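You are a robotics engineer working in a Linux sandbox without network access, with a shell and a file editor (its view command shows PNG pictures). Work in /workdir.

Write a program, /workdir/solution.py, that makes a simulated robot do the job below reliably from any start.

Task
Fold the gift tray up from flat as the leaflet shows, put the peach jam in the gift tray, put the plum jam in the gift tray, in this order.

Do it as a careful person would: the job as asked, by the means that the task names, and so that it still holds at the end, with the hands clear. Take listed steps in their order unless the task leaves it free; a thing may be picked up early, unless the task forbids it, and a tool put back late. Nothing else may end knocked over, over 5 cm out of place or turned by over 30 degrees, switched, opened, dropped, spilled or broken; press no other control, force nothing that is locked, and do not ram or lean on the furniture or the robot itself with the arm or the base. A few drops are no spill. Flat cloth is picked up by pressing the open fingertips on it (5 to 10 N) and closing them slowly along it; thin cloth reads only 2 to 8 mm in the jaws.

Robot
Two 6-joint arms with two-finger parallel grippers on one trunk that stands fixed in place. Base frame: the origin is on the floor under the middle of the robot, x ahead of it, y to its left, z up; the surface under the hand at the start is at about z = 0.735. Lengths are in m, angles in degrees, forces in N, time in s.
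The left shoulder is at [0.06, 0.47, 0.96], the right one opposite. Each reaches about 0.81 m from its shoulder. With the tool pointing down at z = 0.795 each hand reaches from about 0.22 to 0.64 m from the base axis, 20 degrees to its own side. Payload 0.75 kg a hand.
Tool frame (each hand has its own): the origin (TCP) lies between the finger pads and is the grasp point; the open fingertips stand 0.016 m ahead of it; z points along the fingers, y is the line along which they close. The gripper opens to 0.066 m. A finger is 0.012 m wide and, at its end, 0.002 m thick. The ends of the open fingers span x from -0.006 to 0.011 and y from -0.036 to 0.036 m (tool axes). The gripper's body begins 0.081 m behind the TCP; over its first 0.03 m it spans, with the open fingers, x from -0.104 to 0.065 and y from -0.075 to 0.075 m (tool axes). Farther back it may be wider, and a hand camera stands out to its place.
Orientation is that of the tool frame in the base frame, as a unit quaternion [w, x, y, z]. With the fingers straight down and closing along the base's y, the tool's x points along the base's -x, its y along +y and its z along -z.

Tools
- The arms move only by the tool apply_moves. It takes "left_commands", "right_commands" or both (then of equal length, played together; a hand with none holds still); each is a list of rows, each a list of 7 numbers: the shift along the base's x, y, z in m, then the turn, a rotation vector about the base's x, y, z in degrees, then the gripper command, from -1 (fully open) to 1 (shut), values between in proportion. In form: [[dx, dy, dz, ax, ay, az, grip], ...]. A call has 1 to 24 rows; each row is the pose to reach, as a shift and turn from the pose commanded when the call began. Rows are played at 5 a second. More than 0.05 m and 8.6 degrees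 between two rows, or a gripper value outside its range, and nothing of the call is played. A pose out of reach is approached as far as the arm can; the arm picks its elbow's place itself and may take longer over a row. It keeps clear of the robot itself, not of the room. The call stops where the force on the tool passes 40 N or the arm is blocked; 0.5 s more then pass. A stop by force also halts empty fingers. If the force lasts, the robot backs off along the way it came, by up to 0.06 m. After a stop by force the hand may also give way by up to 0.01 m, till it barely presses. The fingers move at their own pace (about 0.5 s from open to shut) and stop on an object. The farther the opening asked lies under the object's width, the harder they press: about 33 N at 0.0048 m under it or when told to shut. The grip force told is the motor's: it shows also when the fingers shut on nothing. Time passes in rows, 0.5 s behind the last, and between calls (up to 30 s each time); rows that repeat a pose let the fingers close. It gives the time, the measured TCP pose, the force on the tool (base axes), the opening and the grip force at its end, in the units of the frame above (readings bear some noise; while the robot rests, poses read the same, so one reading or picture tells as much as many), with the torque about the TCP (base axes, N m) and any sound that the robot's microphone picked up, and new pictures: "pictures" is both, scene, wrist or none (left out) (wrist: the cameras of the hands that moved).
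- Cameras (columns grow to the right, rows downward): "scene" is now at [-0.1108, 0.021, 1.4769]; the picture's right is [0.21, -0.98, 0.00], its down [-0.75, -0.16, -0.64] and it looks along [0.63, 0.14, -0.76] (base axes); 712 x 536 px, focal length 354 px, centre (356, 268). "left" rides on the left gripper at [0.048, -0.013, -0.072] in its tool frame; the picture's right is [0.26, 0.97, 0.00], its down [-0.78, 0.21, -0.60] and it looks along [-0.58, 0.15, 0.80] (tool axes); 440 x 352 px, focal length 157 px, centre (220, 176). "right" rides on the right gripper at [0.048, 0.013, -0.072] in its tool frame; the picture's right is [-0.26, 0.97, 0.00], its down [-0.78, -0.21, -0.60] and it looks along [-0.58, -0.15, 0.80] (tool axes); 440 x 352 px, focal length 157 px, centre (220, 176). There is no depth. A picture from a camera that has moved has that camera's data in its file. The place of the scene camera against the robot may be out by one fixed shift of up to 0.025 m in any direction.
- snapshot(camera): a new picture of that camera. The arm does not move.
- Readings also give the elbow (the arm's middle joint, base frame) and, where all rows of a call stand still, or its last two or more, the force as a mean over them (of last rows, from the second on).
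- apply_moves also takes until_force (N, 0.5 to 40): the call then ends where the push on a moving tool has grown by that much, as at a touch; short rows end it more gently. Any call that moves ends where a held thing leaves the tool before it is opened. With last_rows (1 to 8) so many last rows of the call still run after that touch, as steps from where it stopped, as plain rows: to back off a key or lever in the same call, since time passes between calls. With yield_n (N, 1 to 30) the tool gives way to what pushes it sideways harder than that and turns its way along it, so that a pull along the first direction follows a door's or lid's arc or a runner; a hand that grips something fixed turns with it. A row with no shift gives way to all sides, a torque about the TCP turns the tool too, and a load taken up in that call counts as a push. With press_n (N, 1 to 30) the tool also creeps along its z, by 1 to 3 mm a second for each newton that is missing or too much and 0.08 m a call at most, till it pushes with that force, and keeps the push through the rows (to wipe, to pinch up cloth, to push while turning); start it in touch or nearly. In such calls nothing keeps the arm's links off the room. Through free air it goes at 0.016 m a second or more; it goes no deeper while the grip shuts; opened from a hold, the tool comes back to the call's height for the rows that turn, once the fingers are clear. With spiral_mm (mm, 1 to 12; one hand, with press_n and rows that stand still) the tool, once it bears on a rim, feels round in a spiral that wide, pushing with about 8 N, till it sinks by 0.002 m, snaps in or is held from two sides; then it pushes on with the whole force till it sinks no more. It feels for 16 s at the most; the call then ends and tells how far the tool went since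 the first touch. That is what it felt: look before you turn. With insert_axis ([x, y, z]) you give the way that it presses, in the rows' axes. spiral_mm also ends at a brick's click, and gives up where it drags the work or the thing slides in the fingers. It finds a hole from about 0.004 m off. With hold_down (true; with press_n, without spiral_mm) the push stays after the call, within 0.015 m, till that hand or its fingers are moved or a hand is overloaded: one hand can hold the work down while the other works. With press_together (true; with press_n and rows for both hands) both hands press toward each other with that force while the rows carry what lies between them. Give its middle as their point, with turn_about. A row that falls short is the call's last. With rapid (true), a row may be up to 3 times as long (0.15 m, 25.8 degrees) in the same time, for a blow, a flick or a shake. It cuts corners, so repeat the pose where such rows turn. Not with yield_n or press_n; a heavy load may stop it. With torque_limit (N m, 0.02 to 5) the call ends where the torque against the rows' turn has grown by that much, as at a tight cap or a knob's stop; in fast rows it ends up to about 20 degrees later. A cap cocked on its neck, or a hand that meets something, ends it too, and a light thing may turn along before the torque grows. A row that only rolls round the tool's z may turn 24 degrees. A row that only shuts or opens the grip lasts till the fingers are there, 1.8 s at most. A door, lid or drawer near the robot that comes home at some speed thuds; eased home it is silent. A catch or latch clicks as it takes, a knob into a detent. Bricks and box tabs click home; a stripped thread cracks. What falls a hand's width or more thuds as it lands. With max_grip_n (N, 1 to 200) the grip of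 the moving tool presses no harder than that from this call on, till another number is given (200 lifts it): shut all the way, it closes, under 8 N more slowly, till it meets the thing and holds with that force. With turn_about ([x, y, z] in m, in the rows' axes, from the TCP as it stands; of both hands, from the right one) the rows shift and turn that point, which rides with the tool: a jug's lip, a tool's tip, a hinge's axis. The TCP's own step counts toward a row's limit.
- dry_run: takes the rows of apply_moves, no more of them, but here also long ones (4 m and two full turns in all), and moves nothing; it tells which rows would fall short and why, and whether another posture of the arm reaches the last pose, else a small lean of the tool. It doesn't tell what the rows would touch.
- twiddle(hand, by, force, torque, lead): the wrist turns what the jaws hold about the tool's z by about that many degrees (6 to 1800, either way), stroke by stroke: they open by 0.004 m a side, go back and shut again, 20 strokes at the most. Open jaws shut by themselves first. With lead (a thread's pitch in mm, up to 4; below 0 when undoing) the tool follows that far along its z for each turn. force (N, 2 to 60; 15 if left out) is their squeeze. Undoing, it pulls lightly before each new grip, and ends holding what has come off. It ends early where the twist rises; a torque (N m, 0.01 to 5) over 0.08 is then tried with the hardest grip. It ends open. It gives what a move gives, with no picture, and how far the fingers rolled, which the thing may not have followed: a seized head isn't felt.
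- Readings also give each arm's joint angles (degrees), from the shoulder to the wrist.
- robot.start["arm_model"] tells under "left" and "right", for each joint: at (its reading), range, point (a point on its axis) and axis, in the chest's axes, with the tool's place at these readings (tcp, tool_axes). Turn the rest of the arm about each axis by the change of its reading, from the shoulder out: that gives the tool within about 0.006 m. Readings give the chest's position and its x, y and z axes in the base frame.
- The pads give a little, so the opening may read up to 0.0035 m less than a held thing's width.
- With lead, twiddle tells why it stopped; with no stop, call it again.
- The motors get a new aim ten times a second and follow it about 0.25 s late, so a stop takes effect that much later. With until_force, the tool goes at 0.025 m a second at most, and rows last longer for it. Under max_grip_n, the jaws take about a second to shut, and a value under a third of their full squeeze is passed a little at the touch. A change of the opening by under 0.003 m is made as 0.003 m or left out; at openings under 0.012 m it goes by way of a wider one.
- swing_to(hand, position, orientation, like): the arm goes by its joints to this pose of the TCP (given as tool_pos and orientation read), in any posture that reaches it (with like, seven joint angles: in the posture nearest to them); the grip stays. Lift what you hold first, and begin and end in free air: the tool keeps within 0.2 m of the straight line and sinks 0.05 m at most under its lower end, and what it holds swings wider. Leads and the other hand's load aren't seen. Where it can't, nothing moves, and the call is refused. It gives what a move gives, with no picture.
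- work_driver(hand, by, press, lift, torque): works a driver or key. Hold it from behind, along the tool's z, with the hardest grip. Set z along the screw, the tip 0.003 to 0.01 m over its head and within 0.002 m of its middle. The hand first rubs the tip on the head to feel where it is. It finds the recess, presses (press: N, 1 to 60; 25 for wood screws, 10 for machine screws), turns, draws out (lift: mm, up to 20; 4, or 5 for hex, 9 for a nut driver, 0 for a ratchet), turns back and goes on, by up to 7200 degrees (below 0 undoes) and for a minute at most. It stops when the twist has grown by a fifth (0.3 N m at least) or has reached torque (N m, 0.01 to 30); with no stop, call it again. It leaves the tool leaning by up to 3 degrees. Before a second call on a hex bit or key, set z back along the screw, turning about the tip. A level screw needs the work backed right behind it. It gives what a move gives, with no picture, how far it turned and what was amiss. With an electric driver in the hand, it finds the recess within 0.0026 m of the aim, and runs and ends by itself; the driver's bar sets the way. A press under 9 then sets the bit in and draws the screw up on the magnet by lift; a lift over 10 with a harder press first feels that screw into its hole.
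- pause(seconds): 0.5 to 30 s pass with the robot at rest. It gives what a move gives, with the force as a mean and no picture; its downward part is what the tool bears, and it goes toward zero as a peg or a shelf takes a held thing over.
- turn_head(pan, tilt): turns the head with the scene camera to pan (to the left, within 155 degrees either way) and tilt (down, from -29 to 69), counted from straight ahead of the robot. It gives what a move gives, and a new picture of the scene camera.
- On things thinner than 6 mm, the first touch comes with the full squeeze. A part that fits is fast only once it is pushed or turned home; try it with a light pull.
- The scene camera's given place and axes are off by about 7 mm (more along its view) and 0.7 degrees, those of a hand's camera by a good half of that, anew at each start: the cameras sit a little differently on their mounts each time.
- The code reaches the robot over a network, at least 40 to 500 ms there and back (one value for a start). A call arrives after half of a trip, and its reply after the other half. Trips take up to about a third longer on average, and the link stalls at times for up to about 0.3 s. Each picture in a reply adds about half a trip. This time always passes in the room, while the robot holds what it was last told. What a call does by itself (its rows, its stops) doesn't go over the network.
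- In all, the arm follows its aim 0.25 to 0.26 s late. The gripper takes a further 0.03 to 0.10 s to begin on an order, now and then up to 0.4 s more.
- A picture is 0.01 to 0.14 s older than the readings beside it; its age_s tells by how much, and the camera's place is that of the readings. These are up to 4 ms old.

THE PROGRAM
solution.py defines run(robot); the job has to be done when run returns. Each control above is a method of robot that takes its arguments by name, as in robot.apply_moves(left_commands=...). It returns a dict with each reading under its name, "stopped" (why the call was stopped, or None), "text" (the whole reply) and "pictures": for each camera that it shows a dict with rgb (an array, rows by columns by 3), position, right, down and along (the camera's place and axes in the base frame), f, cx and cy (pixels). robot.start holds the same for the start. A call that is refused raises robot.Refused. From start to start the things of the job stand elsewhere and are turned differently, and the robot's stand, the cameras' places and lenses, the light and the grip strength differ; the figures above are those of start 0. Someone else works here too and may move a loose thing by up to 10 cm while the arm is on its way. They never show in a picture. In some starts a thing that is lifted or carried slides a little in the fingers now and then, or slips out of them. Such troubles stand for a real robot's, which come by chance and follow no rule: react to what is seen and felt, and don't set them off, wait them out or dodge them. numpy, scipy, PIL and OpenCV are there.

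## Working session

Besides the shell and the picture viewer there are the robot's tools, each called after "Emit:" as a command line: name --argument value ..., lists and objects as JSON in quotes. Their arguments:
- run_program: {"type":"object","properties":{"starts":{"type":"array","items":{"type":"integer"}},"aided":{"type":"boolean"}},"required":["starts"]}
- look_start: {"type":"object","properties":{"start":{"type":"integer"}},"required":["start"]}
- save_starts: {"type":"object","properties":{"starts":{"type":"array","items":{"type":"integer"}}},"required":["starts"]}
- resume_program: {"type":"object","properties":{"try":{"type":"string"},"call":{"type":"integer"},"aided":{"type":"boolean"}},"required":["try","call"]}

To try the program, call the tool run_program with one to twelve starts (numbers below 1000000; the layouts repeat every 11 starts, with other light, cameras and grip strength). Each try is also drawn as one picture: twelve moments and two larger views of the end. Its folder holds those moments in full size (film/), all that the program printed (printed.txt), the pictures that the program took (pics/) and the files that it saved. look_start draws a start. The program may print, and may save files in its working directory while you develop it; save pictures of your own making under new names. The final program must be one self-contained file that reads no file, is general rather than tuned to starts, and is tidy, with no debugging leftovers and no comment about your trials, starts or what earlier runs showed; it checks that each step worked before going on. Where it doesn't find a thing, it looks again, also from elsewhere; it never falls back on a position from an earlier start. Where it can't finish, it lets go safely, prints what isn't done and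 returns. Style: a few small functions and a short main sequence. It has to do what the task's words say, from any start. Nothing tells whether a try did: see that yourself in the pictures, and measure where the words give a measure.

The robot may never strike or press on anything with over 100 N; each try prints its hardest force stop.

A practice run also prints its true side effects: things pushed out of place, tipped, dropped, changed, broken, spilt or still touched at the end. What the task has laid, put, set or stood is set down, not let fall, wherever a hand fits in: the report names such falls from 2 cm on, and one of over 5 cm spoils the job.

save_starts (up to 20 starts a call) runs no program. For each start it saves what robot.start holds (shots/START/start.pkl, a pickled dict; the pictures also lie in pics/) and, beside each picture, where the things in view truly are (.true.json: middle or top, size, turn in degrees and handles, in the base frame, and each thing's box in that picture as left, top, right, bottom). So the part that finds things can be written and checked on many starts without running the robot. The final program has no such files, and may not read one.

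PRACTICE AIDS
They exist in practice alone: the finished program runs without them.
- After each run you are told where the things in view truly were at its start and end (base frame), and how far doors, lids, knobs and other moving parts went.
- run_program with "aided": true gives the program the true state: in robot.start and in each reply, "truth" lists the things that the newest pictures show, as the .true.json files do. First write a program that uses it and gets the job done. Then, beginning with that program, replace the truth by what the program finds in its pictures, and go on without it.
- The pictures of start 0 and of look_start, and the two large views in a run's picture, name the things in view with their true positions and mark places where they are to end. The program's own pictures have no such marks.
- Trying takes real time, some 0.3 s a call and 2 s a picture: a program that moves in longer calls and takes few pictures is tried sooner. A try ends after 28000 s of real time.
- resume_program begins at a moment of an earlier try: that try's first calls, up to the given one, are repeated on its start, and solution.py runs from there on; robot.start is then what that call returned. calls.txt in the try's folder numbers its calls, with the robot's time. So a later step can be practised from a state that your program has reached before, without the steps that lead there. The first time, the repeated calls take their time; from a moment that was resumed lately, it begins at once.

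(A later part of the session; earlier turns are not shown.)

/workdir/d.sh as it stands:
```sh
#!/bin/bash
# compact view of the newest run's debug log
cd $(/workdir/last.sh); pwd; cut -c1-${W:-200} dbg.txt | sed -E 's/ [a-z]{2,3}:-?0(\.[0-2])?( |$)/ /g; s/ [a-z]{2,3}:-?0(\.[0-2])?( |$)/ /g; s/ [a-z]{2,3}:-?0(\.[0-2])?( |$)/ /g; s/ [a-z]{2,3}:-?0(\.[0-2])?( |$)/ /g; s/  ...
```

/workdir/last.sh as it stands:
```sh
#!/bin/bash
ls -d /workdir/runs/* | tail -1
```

Emit:
run_program --starts '[0]' --aided true

```text
start 0: the program ran to its end; ended at 21 s after 13 calls; force stops 0; side effects: gift tray right roll is still touched; picture: runs/029_start0/film.png
truly, at the start (base frame, m): gift tray middle [0.42, -0.012, 0.736], turned -66.0 degrees; peach jam middle [0.559, 0.241, 0.782], turned 71.0 degrees; gift tray inside top [0.423, -0.01, 0.738], turned -66.0 degrees; plum jam middle [0.461, 0.292, 0.782], turned 51.0 degrees; gift tray front wall middle [0.344, -0.047, 0.736], turned to -0.0 degrees (shut 90.0, open 0.0); gift tray right front ear middle [0.393, -0.15, 0.736], turned to -0.0 degrees (shut 90.0, open 0.0); gift tray left front ear middle [0.298, 0.058, 0.736], turned to -0.0 degrees (shut 90.0, open 0.0); gift tray right outer wall middle [0.469, -0.121, 0.736], turned to 0.0 degrees (shut 90.0, open 0.0); gift tray left outer wall middle [0.37, 0.097, 0.736], turned to 0.0 degrees (shut 90.0, open 0.0); gift tray right wall top middle [0.482, -0.148, 0.736], turned to -0.0 degrees (shut 90.0, open 0.0); gift tray back wall middle [0.495, 0.022, 0.736], turned to -0.0 degrees (shut 90.0, open 0.0); gift tray left wall top middle [0.358, 0.124, 0.736], turned to -0.0 degrees (shut 90.0, open 0.0); gift tray right inner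 wall middle [0.494, -0.175, 0.736], turned to -0.0 degrees (shut 90.0, open 0.0); gift tray right back ear middle [0.542, -0.083, 0.736], turned to -0.0 degrees (shut 90.0, open 0.0); gift tray left back ear middle [0.447, 0.126, 0.736], turned to 0.0 degrees (shut 90.0, open 0.0); gift tray left inner wall middle [0.345, 0.151, 0.736], turned to -0.0 degrees (shut 90.0, open 0.0)
truly, at the end (base frame, m): gift tray middle [0.422, -0.044, 0.737], turned -6.0 degrees; peach jam middle [0.559, 0.241, 0.782], turned 71.0 degrees; gift tray inside top [0.422, -0.04, 0.738], turned -6.0 degrees; plum jam middle [0.461, 0.292, 0.782], turned 51.0 degrees; gift tray right wall top middle [0.571, -0.06, 0.736], turned to 0.1 degrees (shut 90.0, open 0.0); gift tray left wall top middle [0.273, -0.028, 0.737], turned to -0.1 degrees (shut 90.0, open 0.0); gift tray right front ear middle [0.527, -0.138, 0.737], turned to 0.0 degrees (shut 90.0, open 0.0); gift tray right outer wall middle [0.541, -0.057, 0.737], turned to -0.0 degrees (shut 90.0, open 0.0); gift tray left back ear middle [0.317, 0.05, 0.737], turned to 0.0 degrees (shut 90.0, open 0.0); gift tray right inner wall middle [0.6, -0.064, 0.737], turned to 0.1 degrees (shut 90.0, open 0.0); gift tray left inner wall middle [0.244, -0.025, 0.737], turned to 0.2 degrees (shut 90.0, open 0.0); gift tray left outer wall middle [0.303, -0.031, 0.737], turned to 0.0 degrees (shut 90.0, open 0.0); gift tray right back ear middle [0.545, 0.025, 0.737], turned to 0.0 degrees (shut 90.0, open 0.0); gift tray left front ear middle [0.299, -0.113, 0.737], turned to 0.0 degrees (shut 90.0, open 0.0); gift tray front wall middle [0.413, -0.127, 0.737], turned to 0.0 degrees (shut 90.0, open 0.0); gift tray back wall middle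 [0.431, 0.039, 0.737], turned to 0.0 degrees (shut 90.0, open 0.0)
truly, parts that move: gift tray front wall turns from 90 (shut) to 0 (open) degrees: -0 at the start, -0 to -0 on the way, 0 at the end; gift tray right front ear turns from 90 (shut) to 0 (open) degrees: -0 at the start, -0 to -0 on the way, 0 at the end; gift tray left front ear turns from 90 (shut) to 0 (open) degrees: -0 at the start, -0 to -0 on the way, 0 at the end; gift tray right outer wall turns from 90 (shut) to 0 (open) degrees: 0 at the start, 0 to 0 on the way, -0 at the end; gift tray left outer wall turns from 90 (shut) to 0 (open) degrees: 0 at the start, 0 to 0 on the way, 0 at the end; gift tray right wall top turns from 90 (shut) to 0 (open) degrees: -0 at the start, -0 to 0.1 on the way, 0.1 at the end; gift tray back wall turns from 90 (shut) to 0 (open) degrees: -0 at the start, -0 to -0 on the way, 0 at the end; gift tray left wall top turns from 90 (shut) to 0 (open) degrees: -0 at the start, -0.2 to 0.1 on the way, -0.1 at the end
```

```bash
cd /workdir; W=220 ./d.sh | tail -n +12 | grep -v "tip in"
```

```text
#7 l aim [-158 70 2] d [-0.7 1.6 0.9] F [2 0 9] w 0.0 g 24.3 | [420 -12] -66 
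#7 r aim [158 -70 2] d [1.2 0.2 0.3] F [0 1 4] w 0.0 g 26.0 | [420 -12] -66 
#8 l aim [-156 31 2] d [1.5 8. 0.4] F [8 6 -3] w 0.0 g 24.9 | [426 -12] -57 
#8 r aim [164 -35 2] d [-0.1 1.6 -1.5] F [1 -8 4] w 0.0 g 25.6 | [426 -12] -57 
 z [np.float64(2.4), np.float64(0.5)]
#9 l aim [-156 -2 2] d [3.4 15.1 0.2] F [8 11 4] w 0.0 g 24.5 | [430 -17] -48 
#9 r aim [171 -6 2] d [-0.5 -0.4 -0.6] F [1 -17 7] w 0.0 g 25.8 | [430 -17] -48 
 z [np.float64(2.2), np.float64(1.4)]
#10 l aim [-150 -34 2] d [6.5 4.3 -0.1] F [-3 2 5] w 0.0 g 24.4 | [424 -29] -35 
#10 r aim [172 23 2] d [1. -0. 1.8] F [1 -13 5] w 0.0 g 26.2 | [424 -29] -35 
 z [np.float64(1.9), np.float64(3.8)]
#11 l aim [-138 -66 2] d [0.9 5.5 -0.7] F [-13 1 5] w 0.0 g 24.7 | [424 -33] -25 
#11 r aim [168 51 2] d [1.6 0.9 4.] F [3 -10 5] w 0.0 g 25.5 | [424 -33] -25 
 z [np.float64(1.3), np.float64(6.0)]
#12 l aim [-120 -96 2] d [1. 2.1 -0.9] F [-13 0 4] w 0.0 g 24.8 | [421 -39] -14 
#12 r aim [158 76 2] d [0.9 -1.1 4.9] F [2 -15 7] w 0.0 g 25.7 | [421 -39] -14 
 z [np.float64(1.1), np.float64(6.9)]
#13 l aim [-98 -123 2] d [-0.4 1. 2.3] F [-10 0 4] w 0.0 g 24.9 | [422 -44] -6 
#13 r aim [142 99 2] d [1.1 -2.4 5.8] F [2 -15 6] w 0.0 g 26.3 | [422 -44] -6 
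 z [np.float64(4.3), np.float64(7.8)]
13 21.4 s apply_moves
```

```bash
cd /workdir; ls; ls dev; wc -l dev/*.py; cat dev/build.sh d.sh
```

```text
d.sh
dev
last.sh
mont.py
pics
runs
shots
solution.py
start0
build.sh
col.py
des.py
des2.py
des3.py
des4.py
des5.py
e1.py
e10.py
e11.py
e12.py
e13.py
e14.py
e15.py
e16.py
e17.py
e18.py
e19.py
e2.py
e20.py
e3.py
e4.py
e5.py
e6.py
e7.py
e8.py
e9.py
fr.py
fr2.py
fr3.py
lib.py
prim.py
prim2.py
reach.py
rect.py
t1.py
t2.py
t3.py
vis.py
   45 dev/col.py
   27 dev/des.py
   19 dev/des2.py
   24 dev/des3.py
   17 dev/des4.py
    6 dev/des5.py
   11 dev/e1.py
   10 dev/e10.py
   24 dev/e11.py
   12 dev/e12.py
   38 dev/e13.py
    9 dev/e14.py
   28 dev/e15.py
   13 dev/e16.py
   12 dev/e17.py
    9 dev/e18.py
   10 dev/e19.py
   20 dev/e2.py
   17 dev/e20.py
   21 dev/e3.py
   17 dev/e4.py
   19 dev/e5.py
   26 dev/e6.py
   16 dev/e7.py
   16 dev/e8.py
   17 dev/e9.py
   20 dev/fr.py
   24 dev/fr2.py
   13 dev/fr3.py
  175 dev/lib.py
   44 dev/prim.py
   61 dev/prim2.py
   14 dev/reach.py
   29 dev/rect.py
   25 dev/t1.py
   17 dev/t2.py
   16 dev/t3.py
  219 dev/vis.py
 1140 total
#!/bin/bash
cd /workdir/dev; cat lib.py vis.py "$@" > ../solution.py
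#!/bin/bash
# compact view of the newest run's debug log
cd $(/workdir/last.sh); pwd; cut -c1-${W:-200} dbg.txt | sed -E 's/ [a-z]{2,3}:-?0(\.[0-2])?( |$)/ /g; s/ [a-z]{2,3}:-?0(\.[0-2])?( |$)/ /g; s/ [a-z]{2,3}:-?0(\.[0-2])?( |$)/ /g; s/ [a-z]{2,3}:-?0(\.[0-2])?( |$)/ /g; s/ +/ /g; s/\[ /[/g; s/ \]/]/g' | grep -E "${1:-.}"; tail -1 calls.txt; tail -5 printed.txt
```

```bash
cd /workdir/dev; cat lib.py
```

```text
import numpy as np, json, pickle
from scipy.spatial.transform import Rotation as Rot
from PIL import Image
np.set_printoptions(precision=4,suppress=True,linewidth=200)
TZ=0.735
def quat_R(q): return Rot.from_quat([q[1],q[2],q[3],q[0]]).as_matrix()
def R_quat(R):
    x,y,z,w=Rot.from_matrix(R).as_quat(); return [float(w),float(x),float(y),float(z)]
DOWN=np.array([[-1,0,0],[0,1,0],[0,0,-1.]])
def rot(ax,a): ax=np.array(ax,float); return Rot.from_rotvec(ax/np.linalg.norm(ax)*np.radians(a)).as_matrix()
def rz(a): return rot([0,0,1],a)
def ry(a): return rot([0,1,0],a)
def rx(a): return rot([1,0,0],a)
def V(*a): return np.array(a,float)
def hd(a): return V(np.cos(np.radians(a)),np.sin(np.radians(a)),0)
def ori(look,az=0,tilt=0):
    """look: heading of the camera's view (tool -x) before tilting; fingers lean towards heading az by tilt"""
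    return rot(hd(az-90),tilt)@rz(look)@DOWN
def rv(R): return Rot.from_matrix(R).as_rotvec(degrees=True)
class Kin:
    def __init__(s,m,chest=(0,0,0.96)):
        k=[0,1,3,4,5,6]
        s.at=np.array(m['at'])[k]; s.rng=np.array(m['range'])[k]; s.pt=np.array(m['point'])[k]+chest; s.ax=np.array(m['axis'])[k]
        s.tcp=np.array(m['tcp'])+chest; s.R=Rot.from_matrix(np.array(m['tool_axes']).T).as_matrix()
    def fk(s,q,jac=False):
        R=np.eye(3); t=np.zeros(3); A=[];P=[]
        for i in range(6):
            A.append(R@s.ax[i]); P.append(R@s.pt[i]+t)
            Ri=rot(s.ax[i],q[i]-s.at[i]); t=t+R@(s.pt[i]-Ri@s.pt[i]); R=R@Ri
        p=R@s.tcp+t
        if jac: return p,R@s.R,np.array([np.r_[np.cross(a,p-c),a] for a,c in zip(A,P)]).T
        return p,R@s.R
    def ik(s,p,R,q0=None):
        q=np.array(s.at if q0 is None else q0,float)
        for it in range(100):
            pp,RR,J=s.fk(q,True); e=np.r_[p-pp,np.radians(rv(R@RR.T))]
            if np.abs(e).max()<1e-5: break
            dq=np.degrees(np.linalg.solve(J.T@J+1e-5*np.eye(6),J.T@e)); dq*=min(1,15/np.abs(dq).max())
            q=np.clip(q+dq,s.rng[:,0],s.rng[:,1])
        return q,np.linalg.norm(e[:3])+0.2*np.linalg.norm(e[3:])
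MODEL={'left': {'at': [14.47, 5.48, 0.0, 81.85, -0.06, 93.25, 14.42], 'range': [[-175.0, 175.0], [-104.0, 70.0], [0.0, 0.0], [2.0, 178.0], [-175.0, 175.0], [-105.0, 126.0], [-175.0, 175.0]], 'point': [[0.06, 0.47, -0.048], [0.06, 0.47, 0.0], [0.06, 0.47, 0.0], [0.1451, 0.448, 0.2929], [0.3386, 0.3981, 0.3023], [0.4353, 0.3732, 0.3069], [0.4343, 0.3735, 0.2022]], 'axis': [[0.0, 0.0, -1.0], [0.2498, 0.9683, 0.0], [0.0, 0.0, 0.0], [0.2498, 0.9683, 0.0], [-0.9672, 0.2496, -0.0466], [0.2498, 0.9683, 0.001], [0.0095, -0.0035, 0.9999]], 'slides': [False, False, False, False, False, False, False], 'tcp': [0.4335, 0.3739, 0.1072], 'tool_axes': [[-1.0, 0.0, 0.0087], [0.0, 1.0, 0.0035], [-0.0087, 0.0035, -1.0]]}, 'right': {'at': [55.4, 32.99, 0.0, 56.8, -0.03, 91.06, 55.24], 'range': [[-175.0, 175.0], [-104.0, 70.0], [0.0, 0.0], [2.0, 178.0], [-175.0, 175.0], [-105.0, 126.0], [-175.0, 175.0]], 'point': [[0.06, -0.47, -0.0481], [0.06, -0.47, 0.0], [0.06, -0.47, 0.0], [0.1811, -0.2944, 0.2192], [0.2947, -0.1298, 0.2199], [0.3515, -0.0475, 0.2203], [0.3506, -0.0488, 0.1155]], 'axis': [[0.0, 0.0, 1.0], [-0.8232, 0.5678, 0.0], [0.0, 0.0, 0.0], [-0.8232, 0.5678, 0.0], [0.5678, 0.8232, 0.0036], [-0.8232, 0.5678, -0.0005], [-0.008, -0.0125, -0.9999]], 'slides': [False, False, False, False, False, False, False], 'tcp': [0.3499, -0.05, 0.0205], 'tool_axes': [[-1.0, -0.002, 0.0072], [-0.0021, 0.9999, -0.0125], [-0.0072, -0.0125, -0.9999]]}}
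TIP=V(0.003,0,0.016)
GIVE=V(.12,.17,.17,1.0,.5,1.0)
JI=[0,1,3,4,5,6]
_LOG=[]
def log(*a):
    with open('dbg.txt','a') as f: print(*a,file=f)
def mm(p): return np.round(np.array(p)*1000,1)
class Arm:
    def __init__(s,W,name):
        s.W=W; s.n=name; r=W.last; s.K=Kin(W.model[name]); s.sg=1 if name=='left' else -1
        s.p,s.R=s.meas()
        w=r[name+'_gripper_width']; s.g=-1 if w>0.06 else (1 if w<0.005 else 1-w/0.033)
        s.tp,s.tR=s.tip(),s.pose()[1]
        s.F=np.zeros(3); s.q=s.joints(); s.s=np.zeros(6); s.bias=np.zeros((2,6))
    def meas(s):
        r=s.W.last; return V(*r[s.n+'_tool_pos']),quat_R(r[s.n+'_orientation'])
    def dq(s): return s.W.B.x[s.W.B.SL[s.n]]
    def read_joints(s):
        p,R=s.meas(); return s.K.ik(p,R,np.array(s.W.last[s.n+'_joint angles'])[JI])[0]
    def joints(s): return s.read_joints()+s.dq()
    def pose(s): return s.K.fk(s.joints())
    def tip(s):
        p,R=s.pose(); return p+R@TIP
    def rebase(s,old):
        s.q=s.q+s.dq()-old; p,s.tR=s.K.fk(s.q); s.tp=p+s.tR@TIP
    def force(s): return V(*s.W.last[s.n+'_wrist_force'])
    def lag(s,q,st):
        lev=-s.K.fk(q,True)[2][2]
        up=V(-.17,.17,-.1,-.3,-.33,-.2); dn=V(.2,-.5+6*lev[1],.95,.15,.22,.23)
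        w=(st+1)/2
        return w*(up+s.bias[0])+(1-w)*(dn+s.bias[1])
    def rows(s,wps,step=0.02,astep=5,comp=True):
        out=[]; p,R,g,q,st,F=s.tp,s.tR,s.g,s.q,s.s,s.F
        for w in wps:
            p1=V(*w[0]); R1=R if len(w)<2 or w[1] is None else w[1]; g1=g if len(w)<3 or w[2] is None else w[2]; F1=V(0,0,0) if len(w)<4 else V(*w[3])
            v=rv(R1@R.T); n=int(max(1,np.ceil(np.linalg.norm(p1-p)/step-1e-6),np.ceil(np.linalg.norm(v)/astep-1e-6),np.ceil(np.linalg.norm(F1-F)/6)))
            for i in range(1,n+1):
                Ri=Rot.from_rotvec(v*i/n,degrees=True).as_matrix()@R; pi=p+(p1-p)*i/n
                q1,e=s.K.ik(pi-Ri@TIP,Ri,q)
                if e>1e-3: log('  UNREACHABLE',s.n,mm(pi),round(e,4),q1); raise RuntimeError('unreachable')
                st=np.clip(st+(q1-q)/0.1,-1,1); q=q1
                Fi=F+(F1-F)*i/n; give=GIVE*(s.K.fk(q,True)[2].T@np.r_[Fi,np.cross(Ri@TIP,Fi)])
                pc,Rc=s.K.fk(q-s.dq()-s.lag(q,st)+give)
                out.append((pc,Rc,g1,pi,Ri,q,st,Fi))
            p,R,g,F=p1,R1,g1,F1
        return out
    def rel(s,rows): return [[float(x) for x in (*(r[0]-s.p),*rv(r[1]@s.R.T),r[2])] for r in rows]
    def took(s,row,r,free):
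        s.p,s.R,s.g,s.tp,s.tR,s.q,s.s,s.F=row
        if r['stopped'] or s.n+' hand out of reach' in r['text']:
            s.report(); raise RuntimeError('stopped')
        s.report()
        if free:
            e=s.joints()-s.q
            s.bias[0]+=0.3*np.clip(e,-.6,.6)*(s.s>0.99); s.bias[1]+=0.3*np.clip(e,-.6,.6)*(s.s<-0.99)
        return True
    def path(s,wps,step=0.02,astep=5,pictures=None,free=False,**k):
        rows=s.rows(wps,step,astep)
        while rows:
            ch,rows=rows[:24],rows[24:]
            kk=dict(k)
            if pictures and not rows: kk['pictures']=pictures
            r=s.W.call('apply_moves',**{s.n+'_commands':s.rel(ch)},**kk)
            if not s.took(ch[-1],r,free): break
        return r
    def go(s,p,R=None,g=None,F=(0,0,0),**k): return s.path([(p,R,s.g if g is None else g,F)],**k)
    def relax(s):
        s.s=np.zeros(6); return s.go(s.tp,F=s.F)
    def by(s,d,R=None,g=None,**k): return s.go(s.tp+d,R,g,**k)
    def report(s):
        p,R=s.pose(); r=s.W.last
        extra=[l[:110] for l in r['text'].split('\n') if not l.startswith(('left_','right_','clock','chest','head pan','left joints','right joints','stops so far'))]
        Y=rz(s.W.B.x[2]).T
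        log(f"#{s.W.n} {s.n[0]} aim {np.round(local(s.W,s.tp)).astype(int)} d {mm(Y@(s.tip()-s.tp))} F {np.round(Y@s.force()).astype(int)} w {r[s.n+'_gripper_width']*1000:.1f} g {r[s.n+'_gripper_force']}", s.W.brief(r), *extra)
    def swing(s,p,R,**k):
        s.tp,s.tR=V(*p),R; p=V(*p)-R@TIP
        s.W.call('swing_to',hand=s.n,position=[float(x) for x in p],orientation=R_quat(R),**k); s.p,s.R=p,R; s.q=s.joints(); s.tp,s.tR=s.tip(),s.pose()[1]; s.s=np.zeros(6); s.report()
class World:
    def __init__(s,robot,n=0):
        s.shown={}; s.quiet=False; s.robot=robot; s.last=robot.start; s.n=n; s.truth={t['name']:t for t in robot.start.get('truth') or []}; s.log=[]
        s.model=robot.start.get('arm_model') or MODEL
        s.B=Belief(); s.L=Arm(s,'left'); s.R=Arm(s,'right')
    def call(s,name,**k):
        r=getattr(s.robot,name)(**k)
        s.n+=1
        if 'left_tool_pos' in r: s.last=r
        if r.get('pictures'):
            for t in r.get('truth') or []: s.truth[t['name']]=t
            s.log.append(dict(r,n=s.n,last={k:v for k,v in s.last.items() if k not in('pictures','truth')}))
            for c,p in r['pictures'].items(): Image.fromarray(p['rgb']).save(f'p{s.n:03d}_{c}.png')
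            s.save()
        return r
    def snap(s,cam):
        r=s.call('snapshot',camera=cam); s.show(r); return r
    def show(s,r=None): log('   TRUTH',s.brief(r or s.last))
    def brief(s,r):
        T={t['name']:t for t in r.get('truth') or []}
        g=T.get('gift tray',{})
        if 'centre' not in g: return ''
        return '| %s %g%s '%(np.round(np.array(g['centre'][:2])*1000).astype(int),g['yaw'],' tilt%g'%g['tilt'] if g['tilt'] else '')+' '.join(''.join(w[0] for w in n.split()[2:])+':%.3g'%t['now'] for n,t in sorted(T.items()) if abs(t.get('now',0))>1.15 and not(n in s.shown and abs(s.shown[n]-t['now'])<1 and s.quiet))
    def tray(s):
        T=s.truth; a=V(*T['gift tray']['centre']); return a,T['gift tray']['yaw']
    def dump(s):
        pickle.dump((s.n,s.model,s.B.__dict__,[{k:v for k,v in A.__dict__.items() if k not in('W','K')} for A in(s.L,s.R)]),open(f'state{s.n:03d}.pkl','wb'))
    def load(s,f):
        s.n,s.model,b,a=pickle.load(open(f,'rb')); s.B.__dict__.update(b)
        for A,d in zip((s.L,s.R),a): A.__dict__.update(d); A.K=Kin(s.model[A.n])
    def save(s): pickle.dump(s.log,open('log.pkl','wb'))

def frame(W):
    c,yaw=W.tray(); c[2]=TZ
    return c,yaw
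def TF(c,yaw):
    u,v,z=hd(yaw),hd(yaw+90),V(0,0,1)
    return lambda a,b,h:V(c[0],c[1],TZ)+(a*u+b*v+h*z)/1000
def wrap(a,m=360): return (a+m/2)%m-m/2

def grip(w): return float(np.clip(1-w/33,-1,1))
def truth_init(W):
    c,yaw=frame(W); B=W.B; B.x[:3]=c[0],c[1],B.x[2]+wrap(yaw-B.x[2],180); B.loosen(slice(0,3),V(.002,.002,1))

def both(W,wl,wr,step=.018,**k):
    rows=[[],[]]; keep=[dict(A.__dict__) for A in(W.L,W.R)]
    for a,b in zip(wl,wr):
        n=max(len(A.rows([w],step)) for A,w in((W.L,a),(W.R,b)))
        for i,(A,w) in enumerate(((W.L,a),(W.R,b))):
            R1=A.tR if len(w)<2 or w[1] is None else w[1]; v=rv(R1@A.tR.T); F1=V(*w[3]) if len(w)>3 else V(0,0,0)
            rr=A.rows([(A.tp+(w[0]-A.tp)*t,Rot.from_rotvec(v*t,degrees=True).as_matrix()@A.tR,w[2] if len(w)>2 else None,A.F+(F1-A.F)*t) for t in np.arange(1,n+1)/n],1,90)
            rows[i]+=rr; _,_,A.g,A.tp,A.tR,A.q,A.s,A.F=rr[-1]
    for A,d in zip((W.L,W.R),keep): A.__dict__.update(d)
    for i in range(0,len(rows[0]),24):
        a,b=rows[0][i:i+24],rows[1][i:i+24]
        r=W.call('apply_moves',left_commands=W.L.rel(a),right_commands=W.R.rel(b),**k); W.L.took(a[-1],r,False); W.R.took(b[-1],r,False)
    return r
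```

```bash
cd /workdir/dev; cat vis.py
```

```text
import cv2
from scipy import ndimage
CARD=0.003
def sym(half): return [(u,v) for u,v in half]+[(u,-v) for u,v in half[::-1]]
# panel outlines in mm: first number runs away from the crease, second along it
FLOOR=np.array([(93.2,56.5),(-93.2,56.5),(-93.2,-56.5),(93.2,-56.5)])
WALL=np.array(sym([(0,90),(53.5,90)]))
EAR=np.array([(0,3),(47,4),(52,7),(52,36),(27,50),(0,51.5)])
OUTER=np.array(sym([(0,58.5),(53.2,58.5)]))
TOP=np.array(sym([(0,54.3),(6.7,54.3)]))
INNER=np.array(sym([(0,54.2),(51,51.6)]))
SLOT=np.array([(84.3,18),(84.3,42),(88.9,42),(88.9,18)])
# state: x, y, yaw, walls (v+, v-), ears (u+v+, u+v-, u-v+, u-v-), outer, top, inner of u+, then of u-
def turn(a,b,deg):
    c,s=np.cos(np.radians(deg)),np.sin(np.radians(deg)); return c*a+s*b,c*b-s*a
def panels(st):
    """each panel: origin, axis away from the crease, axis along it, inner normal, outline"""
    u,v,z=hd(st[2]),hd(st[2]+90),V(0,0,1); c=V(st[0],st[1],TZ+CARD/2); out=[(c,u,v,z,FLOOR)]
    for j,sv in enumerate((1,-1)):
        o=c+sv*v*0.0565; a,n=turn(sv*v,z,st[3+j]); out.append((o,a,u,n,WALL))
        for i,su in enumerate((1,-1)):
            e,m=turn(su*u,n,st[5+2*i+j]); out.append((o+su*u*0.09,e,a,m,EAR))
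    for i,su in enumerate((1,-1)):
        o,a,n=c+su*u*0.0932,su*u,z
        for k,shape in enumerate((OUTER,TOP,INNER)):
            a,n=turn(a,n,st[9+3*i+k]); out.append((o,a,v,n,shape)); o=o+a*shape[:,0].max()/1000
    return out
def project(pic,P):
    d=P-pic['position']; z=np.maximum(d@pic['along'],0.01)
    return np.stack([pic['cx']-0.5+pic['f']*(d@pic['right'])/z,pic['cy']-0.5+pic['f']*(d@pic['down'])/z],-1)
def moved(pic,c,about=None):
    """the picture with its camera shifted by c[:3] and turned by c[3:] (degrees) about a point"""
    R=Rot.from_rotvec(c[3:],degrees=True).as_matrix(); o=pic['position'] if about is None else about
    return dict(pic,position=o+c[:3]+R@(pic['position']-o),**{k:R@pic[k] for k in('right','down','along')})
def redness(rgb):
    im=cv2.GaussianBlur(rgb.astype('f4'),(0,0),0.6)
    r,g,b=im[...,0],im[...,1],im[...,2]
    return r-1.9*g+0.45*b, (r-g)/(r+g+8), r
def sample(im,p): return ndimage.map_coordinates(im,[p[...,1],p[...,0]],order=1,mode='nearest')
def samples(step=4.0):
    S=[]
    for k,(o,a,b,n,shape) in enumerate(panels(np.zeros(15))):
        loops=[(shape,1)]+([(SLOT*[su,sv],-1) for su in(1,-1) for sv in(1,-1)] if k==0 else [])
        for poly,sg in loops:
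            mid=poly.mean(0)
            for p,q in zip(poly,np.roll(poly,-1,0)):
                L=np.linalg.norm(q-p); t=(q-p)/L; nrm=V(t[1],-t[0]); nrm*=np.sign(nrm@(p-mid))*sg
                if sg<0 and L<6: continue
                for s in np.arange(2.5,L-2,step): S.append((k,*(p+t*s),*t,*nrm,sg))
    return np.array(S)
EDGE=samples()
def frames(st): return np.array([p[:4] for p in panels(st)])
def place(F,S,xy,side):
    f=F[S[:,0].astype(int)]
    return f[:,0]+(xy[:,:1]*f[:,1]+xy[:,1:]*f[:,2])/1000+side[:,None]*f[:,3]*CARD/2
def silhouette(pic,st,grow=0):
    m=np.zeros(pic['rgb'].shape[:2],'u1')
    for o,a,b,n,shape in panels(st):
        P=o+(shape[:,:1]*a+shape[:,1:]*b)/1000+n*CARD/2*np.sign((pic['position']-o)@n)
        if ((P-pic['position'])@pic['along']).min()>0.012: cv2.fillConvexPoly(m,np.round(project(pic,P)*16).astype('i4'),1,shift=4)
    return m
def covered(pic,st,P,skip):
    """whether the rays to P meet a panel other than skip; also whether they do so in front of P"""
    d=P-pic['position']; any_=np.zeros(len(P),bool); front=any_.copy()
    for k,(o,a,b,n,shape) in enumerate(panels(st)):
        o=o+n*CARD/2*np.sign((pic['position']-o)@n)
        t=((o-pic['position'])@n)/(d@n+1e-12); h=pic['position']+t[:,None]*d-o
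        xy=np.stack([h@a,h@b],-1)*1000; e=np.roll(shape,-1,0)-shape
        cr=(e[:,0]*(xy[:,1:]-shape[:,1])-e[:,1]*(xy[:,:1]-shape[:,0]))/np.linalg.norm(e,axis=1)
        hit=((cr>-0.3).all(1)|(cr<0.3).all(1))&(t>0)&(skip!=k)
        any_|=hit; front|=hit&(t<0.99)
    return any_,front
def matches(pic,st,reach):
    """outline points of the model and where the card's edge is seen along their normals"""
    if 'red' not in pic: pic['red']=redness(pic['rgb'])
    lin,ratio,bright=pic['red']; H,Wd=lin.shape
    F=frames(st); S=EDGE; f=F[S[:,0].astype(int)]
    side=np.sign(((pic['position']-f[:,0])*f[:,3]).sum(1))
    P=place(F,S,S[:,1:3],side); p=project(pic,P)
    t=project(pic,place(F,S,S[:,1:3]+S[:,3:5],side))-p; out=project(pic,place(F,S,S[:,1:3]+S[:,5:7],side))-p
    n=np.stack([t[:,1],-t[:,0]],-1)/(np.linalg.norm(t,axis=1,keepdims=True)+1e-9); w=(n*out).sum(1); n*=np.sign(w)[:,None]; w=np.abs(w)
    ok=(p[:,0]>3)&(p[:,0]<Wd-4)&(p[:,1]>3)&(p[:,1]<H-4)&((P-pic['position'])@pic['along']>0.02)&(w>0.08)
    slot=S[:,7]<0
    ok&=np.where(slot,(w>0.55)&(reach<4),True)
    for gap in (1.0,3.0,6.0):
        ok&=~covered(pic,st,place(F,S,S[:,1:3]+S[:,5:7]*gap,side),S[:,0])[0]
    S,side,p,n=S[ok],side[ok],p[ok],n[ok]
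    r=np.arange(-reach-2.5,reach+2.51,0.5); line=p[:,None]+r[:,None]*n[:,None]
    L,Q,B=sample(lin,line),sample(ratio,line),sample(bright,line)
    card=(Q>0.36)&(B>45); other=(Q<0.3)&(B>55)
    m=len(r)-10; idx=np.arange(m)+5
    good=card[:,idx-3]&card[:,idx-5]&~card[:,idx+3]&(other[:,idx+3]|other[:,idx+5]|(S[:,7:8]<0))
    slope=L[:,idx-1]-L[:,idx+1]; score=np.where(good,slope/(1+(r[idx]/reach)**2),0)
    j=score.argmax(1); i=np.arange(len(j)); found=score[i,j]>8
    win=(j+5)[:,None]+np.arange(-3,4); g=np.maximum(L[i[:,None],win-1]-L[i[:,None],win+1],0)**2
    off=(g*r[win]).sum(1)/(g.sum(1)+1e-9)
    return S[found],side[found],(p+off[:,None]*n)[found],n[found],len(S)
def fit(pics,st0,st_sd,cam0,cam_sd,reaches=(14,10,6,4,3,2.5),about=None):
    """Gauss-Newton fit of the tray's state and of each camera's correction, with priors"""
    x0=np.r_[st0,np.ravel(cam0)].astype(float); sd=np.r_[st_sd,np.ravel(cam_sd)].astype(float); free=np.flatnonzero(sd>0); x=x0.copy()
    eps=np.r_[1e-4,1e-4,[.05]*13,([1e-4]*3+[.05]*3)*len(pics)]
    about=about or [None]*len(pics)
    for p in pics:
        if 'red' not in p: p['red']=redness(p['rgb'])
    cam=lambda x,i:moved(pics[i],x[15+6*i:21+6*i],about[i])
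    for reach in reaches:
        M=[matches(cam(x,i),x[:15],reach) for i in range(len(pics))]
        def res(x):
            F=frames(x[:15])
            return np.concatenate([((project(cam(x,i),place(F,S,S[:,1:3],side))-q)*n).sum(1) for i,(S,side,q,n,_) in enumerate(M)])
        r=res(x); J=np.array([(res(x+eps*(np.arange(len(x))==k))-r)/eps[k] for k in free]).T.reshape(len(r),len(free))
        dx=np.zeros(len(free))
        for scale in (reach/1.5,reach/2.5,reach/4,reach/4):
            w=1/(1+((r+J@dx)/scale)**2)/max(reach/2,1.5)**2
            A=(J.T*w)@J+np.diag(sd[free]**-2); dx=-np.linalg.solve(A,(J.T*w)@r+(x-x0)[free]/sd[free]**2)
        x[free]+=dx; r=res(x)
    err=np.zeros(len(x)); err[free]=np.sqrt(np.diag(np.linalg.inv(A)))
    return dict(st=x[:15],cam=x[15:].reshape(-1,6),sd=err,good=int((np.abs(r)<1).sum()),of=sum(m[4] for m in M),rms=float(np.sqrt(np.mean(np.minimum(r**2,1)))) if len(r) else 1.0,pics=[cam(x,i) for i in range(len(pics))],M=M,r=r)
def overlay(pic,st,M=None,s=2):
    im=cv2.resize(pic['rgb'],None,fx=s,fy=s,interpolation=cv2.INTER_CUBIC)
    for o,a,b,n,shape in panels(st):
        P=o+(shape[:,:1]*a+shape[:,1:]*b)/1000+n*CARD/2*np.sign((pic['position']-o)@n)
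        if ((P-pic['position'])@pic['along']).min()>0.012: cv2.polylines(im,[np.round(((project(pic,P)+.5)*s-.5)*16).astype('i4')],True,(0,255,255),1,cv2.LINE_AA,4)
    if M is not None:
        for q in M[2]: cv2.circle(im,tuple(np.round((q+.5)*s-.5).astype(int).tolist()),1,(0,255,0),-1)
    return im
FINGER=np.array([(0.0109,0.0403,0.001),(0.008,0.033,0.016),(-0.002,0.033,0.016),(-0.0048,0.033,0.001)])
def nominal_cam(pic,side):
    s=1 if side=='left' else -1
    return dict(pic,position=V(0.0483,-s*0.0129,-0.072),right=V(s*0.256,0.9667,0),down=V(-0.7757,s*0.2053,-0.5968),along=V(-0.5768,s*0.153,0.8024))
def finger_lines(cam,fing=None):
    fing=FINGER if fing is None else fing
    P,N=[],[]
    for s in(1,-1):
        c=project(cam,fing*[1,s,1]); mid=c.mean(0)
        for a,b in zip(c,c[1:]):
            n=V(b[1]-a[1],a[0]-b[0]); n*=np.sign(n@(a-mid))/np.linalg.norm(n)
            for t in np.linspace(0.2,0.8,7): P.append(a+t*(b-a)); N.append(n)
    return np.array(P),np.array(N)
def find_mount(pic,side,full=False):
    from scipy.optimize import least_squares
    cam0=nominal_cam(pic,side); val=cv2.GaussianBlur(pic['rgb'].max(2).astype('f4'),(0,0),0.7); soft=np.minimum(cv2.GaussianBlur(val,(0,0),1.0),110)
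    best=(-1e9,None); g=np.arange(-16,16.1,1.5); shifts=np.stack(np.meshgrid(g,g),-1).reshape(-1,2)/1000
    P0=np.concatenate([FINGER*[1,s,1] for s in(1,-1)]); depth=((P0-cam0['position'])@cam0['along']).mean()
    for d in np.arange(-0.018,0.0181,0.003):
        cam=moved(cam0,np.r_[d*cam0['along'],0,0,0]); p,n=finger_lines(cam)
        q=p[None]-(shifts*cam['f']/(depth-d))[:,None]
        sc=(sample(soft,q+2.5*n)-2*sample(soft,q-2.5*n)).mean(1); k=sc.argmax()
        if sc[k]>best[0]: best=(sc[k],np.r_[d*cam0['along']+shifts[k,0]*cam0['right']+shifts[k,1]*cam0['down'],0,0,0])
    c=best[1]
    for reach in(4,3,2):
        p,n=finger_lines(moved(cam0,c)); r=np.arange(-reach-1,reach+1.01,0.5)
        g=np.maximum(np.gradient(sample(val,p[:,None]+r[:,None]*n[:,None]),axis=1),0)
        g=np.where(g>0.5*g.max(1,keepdims=True),g,0)**2; q=p+n*((g*r).sum(1)/(g.sum(1)+1e-9))[:,None]
        s=least_squares(lambda c:np.r_[((finger_lines(moved(cam0,c))[0]-q)*n).sum(1),c[:3]/0.005,c[3:]/0.4],c,loss='soft_l1',f_scale=0.7,x_scale=[.001]*3+[.5]*3); c=s.x
    fitness=float((np.abs(s.fun[:-6])<0.8).mean())
    return (c,fitness,q,n) if full else (c,fitness)

class Belief:
    """tray state (15), joint offsets of the left and right arm (6 each), scene camera correction (6)"""
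    SL={'left':slice(15,21),'right':slice(21,27),'scene':slice(27,33)}
    def __init__(s):
        s.x=np.zeros(33); s.P=np.diag(np.r_[.1,.1,30,np.full(12,.2),[.5,.6,.6,2.5,2.5,3.5]*2,[.012]*3,[.7]*3]**2); s.mount={}
    def loosen(s,idx,sd,mean=None):
        idx=np.r_[idx]; s.P[idx,idx]+=np.broadcast_to(sd,len(idx))**2.
        if mean is not None: s.x[idx]=mean
    def camera(s,v,x):
        c=x[s.SL[v['name']]]
        if v['name']=='scene': return moved(v,c)
        c=v['J']@c; return moved(v,np.r_[np.radians(c[:3]),c[3:]],v['tcp'])
    def update(s,views,reaches=(14,10,6,4,3,2.5),start=None,keep=True):
        x0=s.x.copy(); x=x0.copy() if start is None else start.copy(); I0=np.linalg.inv(s.P)
        eps=np.r_[1e-4,1e-4,[.05]*13,[.02]*12,[1e-4]*3,[.02]*3]
        free=np.unique(np.r_[(slice(0,15),*(s.SL[v['name']] for v in views))])
        for v in views:
            if 'red' not in v: v['red']=redness(v['rgb'])
        for reach in reaches:
            rs=[max(2.5,reach*(0.4 if v['name']=='scene' else 1)) for v in views]
            M=[matches(s.camera(v,x),x[:15],q) for v,q in zip(views,rs)]
            sc=np.concatenate([np.full(len(m[0]),q) for m,q in zip(M,rs)])
            def res(x):
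                F=frames(x[:15])
                return np.concatenate([((project(s.camera(v,x),place(F,S,S[:,1:3],side))-q)*n).sum(1) for v,(S,side,q,n,_) in zip(views,M)])
            r=res(x); J=np.zeros((len(r),33))
            for k in free: J[:,k]=(res(x+eps*(np.arange(33)==k))-r)/eps[k]
            dx=np.zeros(33)
            for f in (1.5,2.5,4,4):
                w=1/(1+((r+J@dx)*f/sc)**2)/np.maximum(sc/2,1.5)**2
                A=(J.T*w)@J+I0; dx=-np.linalg.solve(A,(J.T*w)@r+I0@(x-x0))
            x=x+dx; r=res(x)
        out=dict(x=x,P=np.linalg.inv(A),good=int((np.abs(r)<1).sum()),of=sum(m[4] for m in M),M=M)
        if keep: s.x,s.P=out['x'],out['P']
        return out
def view(W,r,name):
    v=dict(r['pictures'][name],name=name)
    if name=='scene': return v
    A=W.L if name=='left' else W.R; p,R=A.meas()
    if name not in W.B.mount:
        W.B.mount[name],ft=find_mount(v,name); log('   mount',name,mm(W.B.mount[name][:3]),W.B.mount[name][3:],ft)
    m=W.B.mount[name]; v=moved(v,np.r_[R@m[:3],R@m[3:]])
    v['tcp']=p; v['J']=A.K.fk(A.read_joints(),True)[2]
    return v
def look(W,*names,r=None,**k):
    views=[view(W,r if r and n in r['pictures'] else W.call('snapshot',camera=n),n) for n in names]
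    B=W.B; old={A.n:A.dq() .copy() for A in(W.L,W.R)}
    for n in names:
        if n!='scene': B.loosen(B.SL[n],V(.1,.1,.1,.4,.4,.4))
    f=B.update(views,**k)
    for v,M in zip(views,f['M']): Image.fromarray(overlay(B.camera(v,B.x),B.x[:15],M)).save(f"o{W.n:03d}_{v['name']}.png")
    for A in(W.L,W.R): A.rebase(old[A.n])
    sd=np.sqrt(np.diag(B.P))
    log('   LOOK',names,f['good'],f['of'],mm(B.x[:2]),round(B.x[2],1),' '.join('%s:%.0f~%.0f'%(n,a,b) for n,a,b in zip('w+ w- e++ e+- e-+ e-- o+ t+ i+ o- t- i-'.split(),B.x[3:15],sd[3:15]) if abs(a)>2 or b>2),*[np.round(B.x[B.SL[n]],1) for n in names if n!='scene'])
    W.show(W.log[-1])
    for n in names:
        if n!='scene': log('      tip in tray',n,local(W,(W.L if n=='left' else W.R).tip()))
    return f
def local(W,p):
    x=W.B.x; return mm(rz(x[2]).T@(p-V(x[0],x[1],TZ)))
def T(W,a,b,h): x=W.B.x; return TF(x[:2],x[2])(a,b,h)
```

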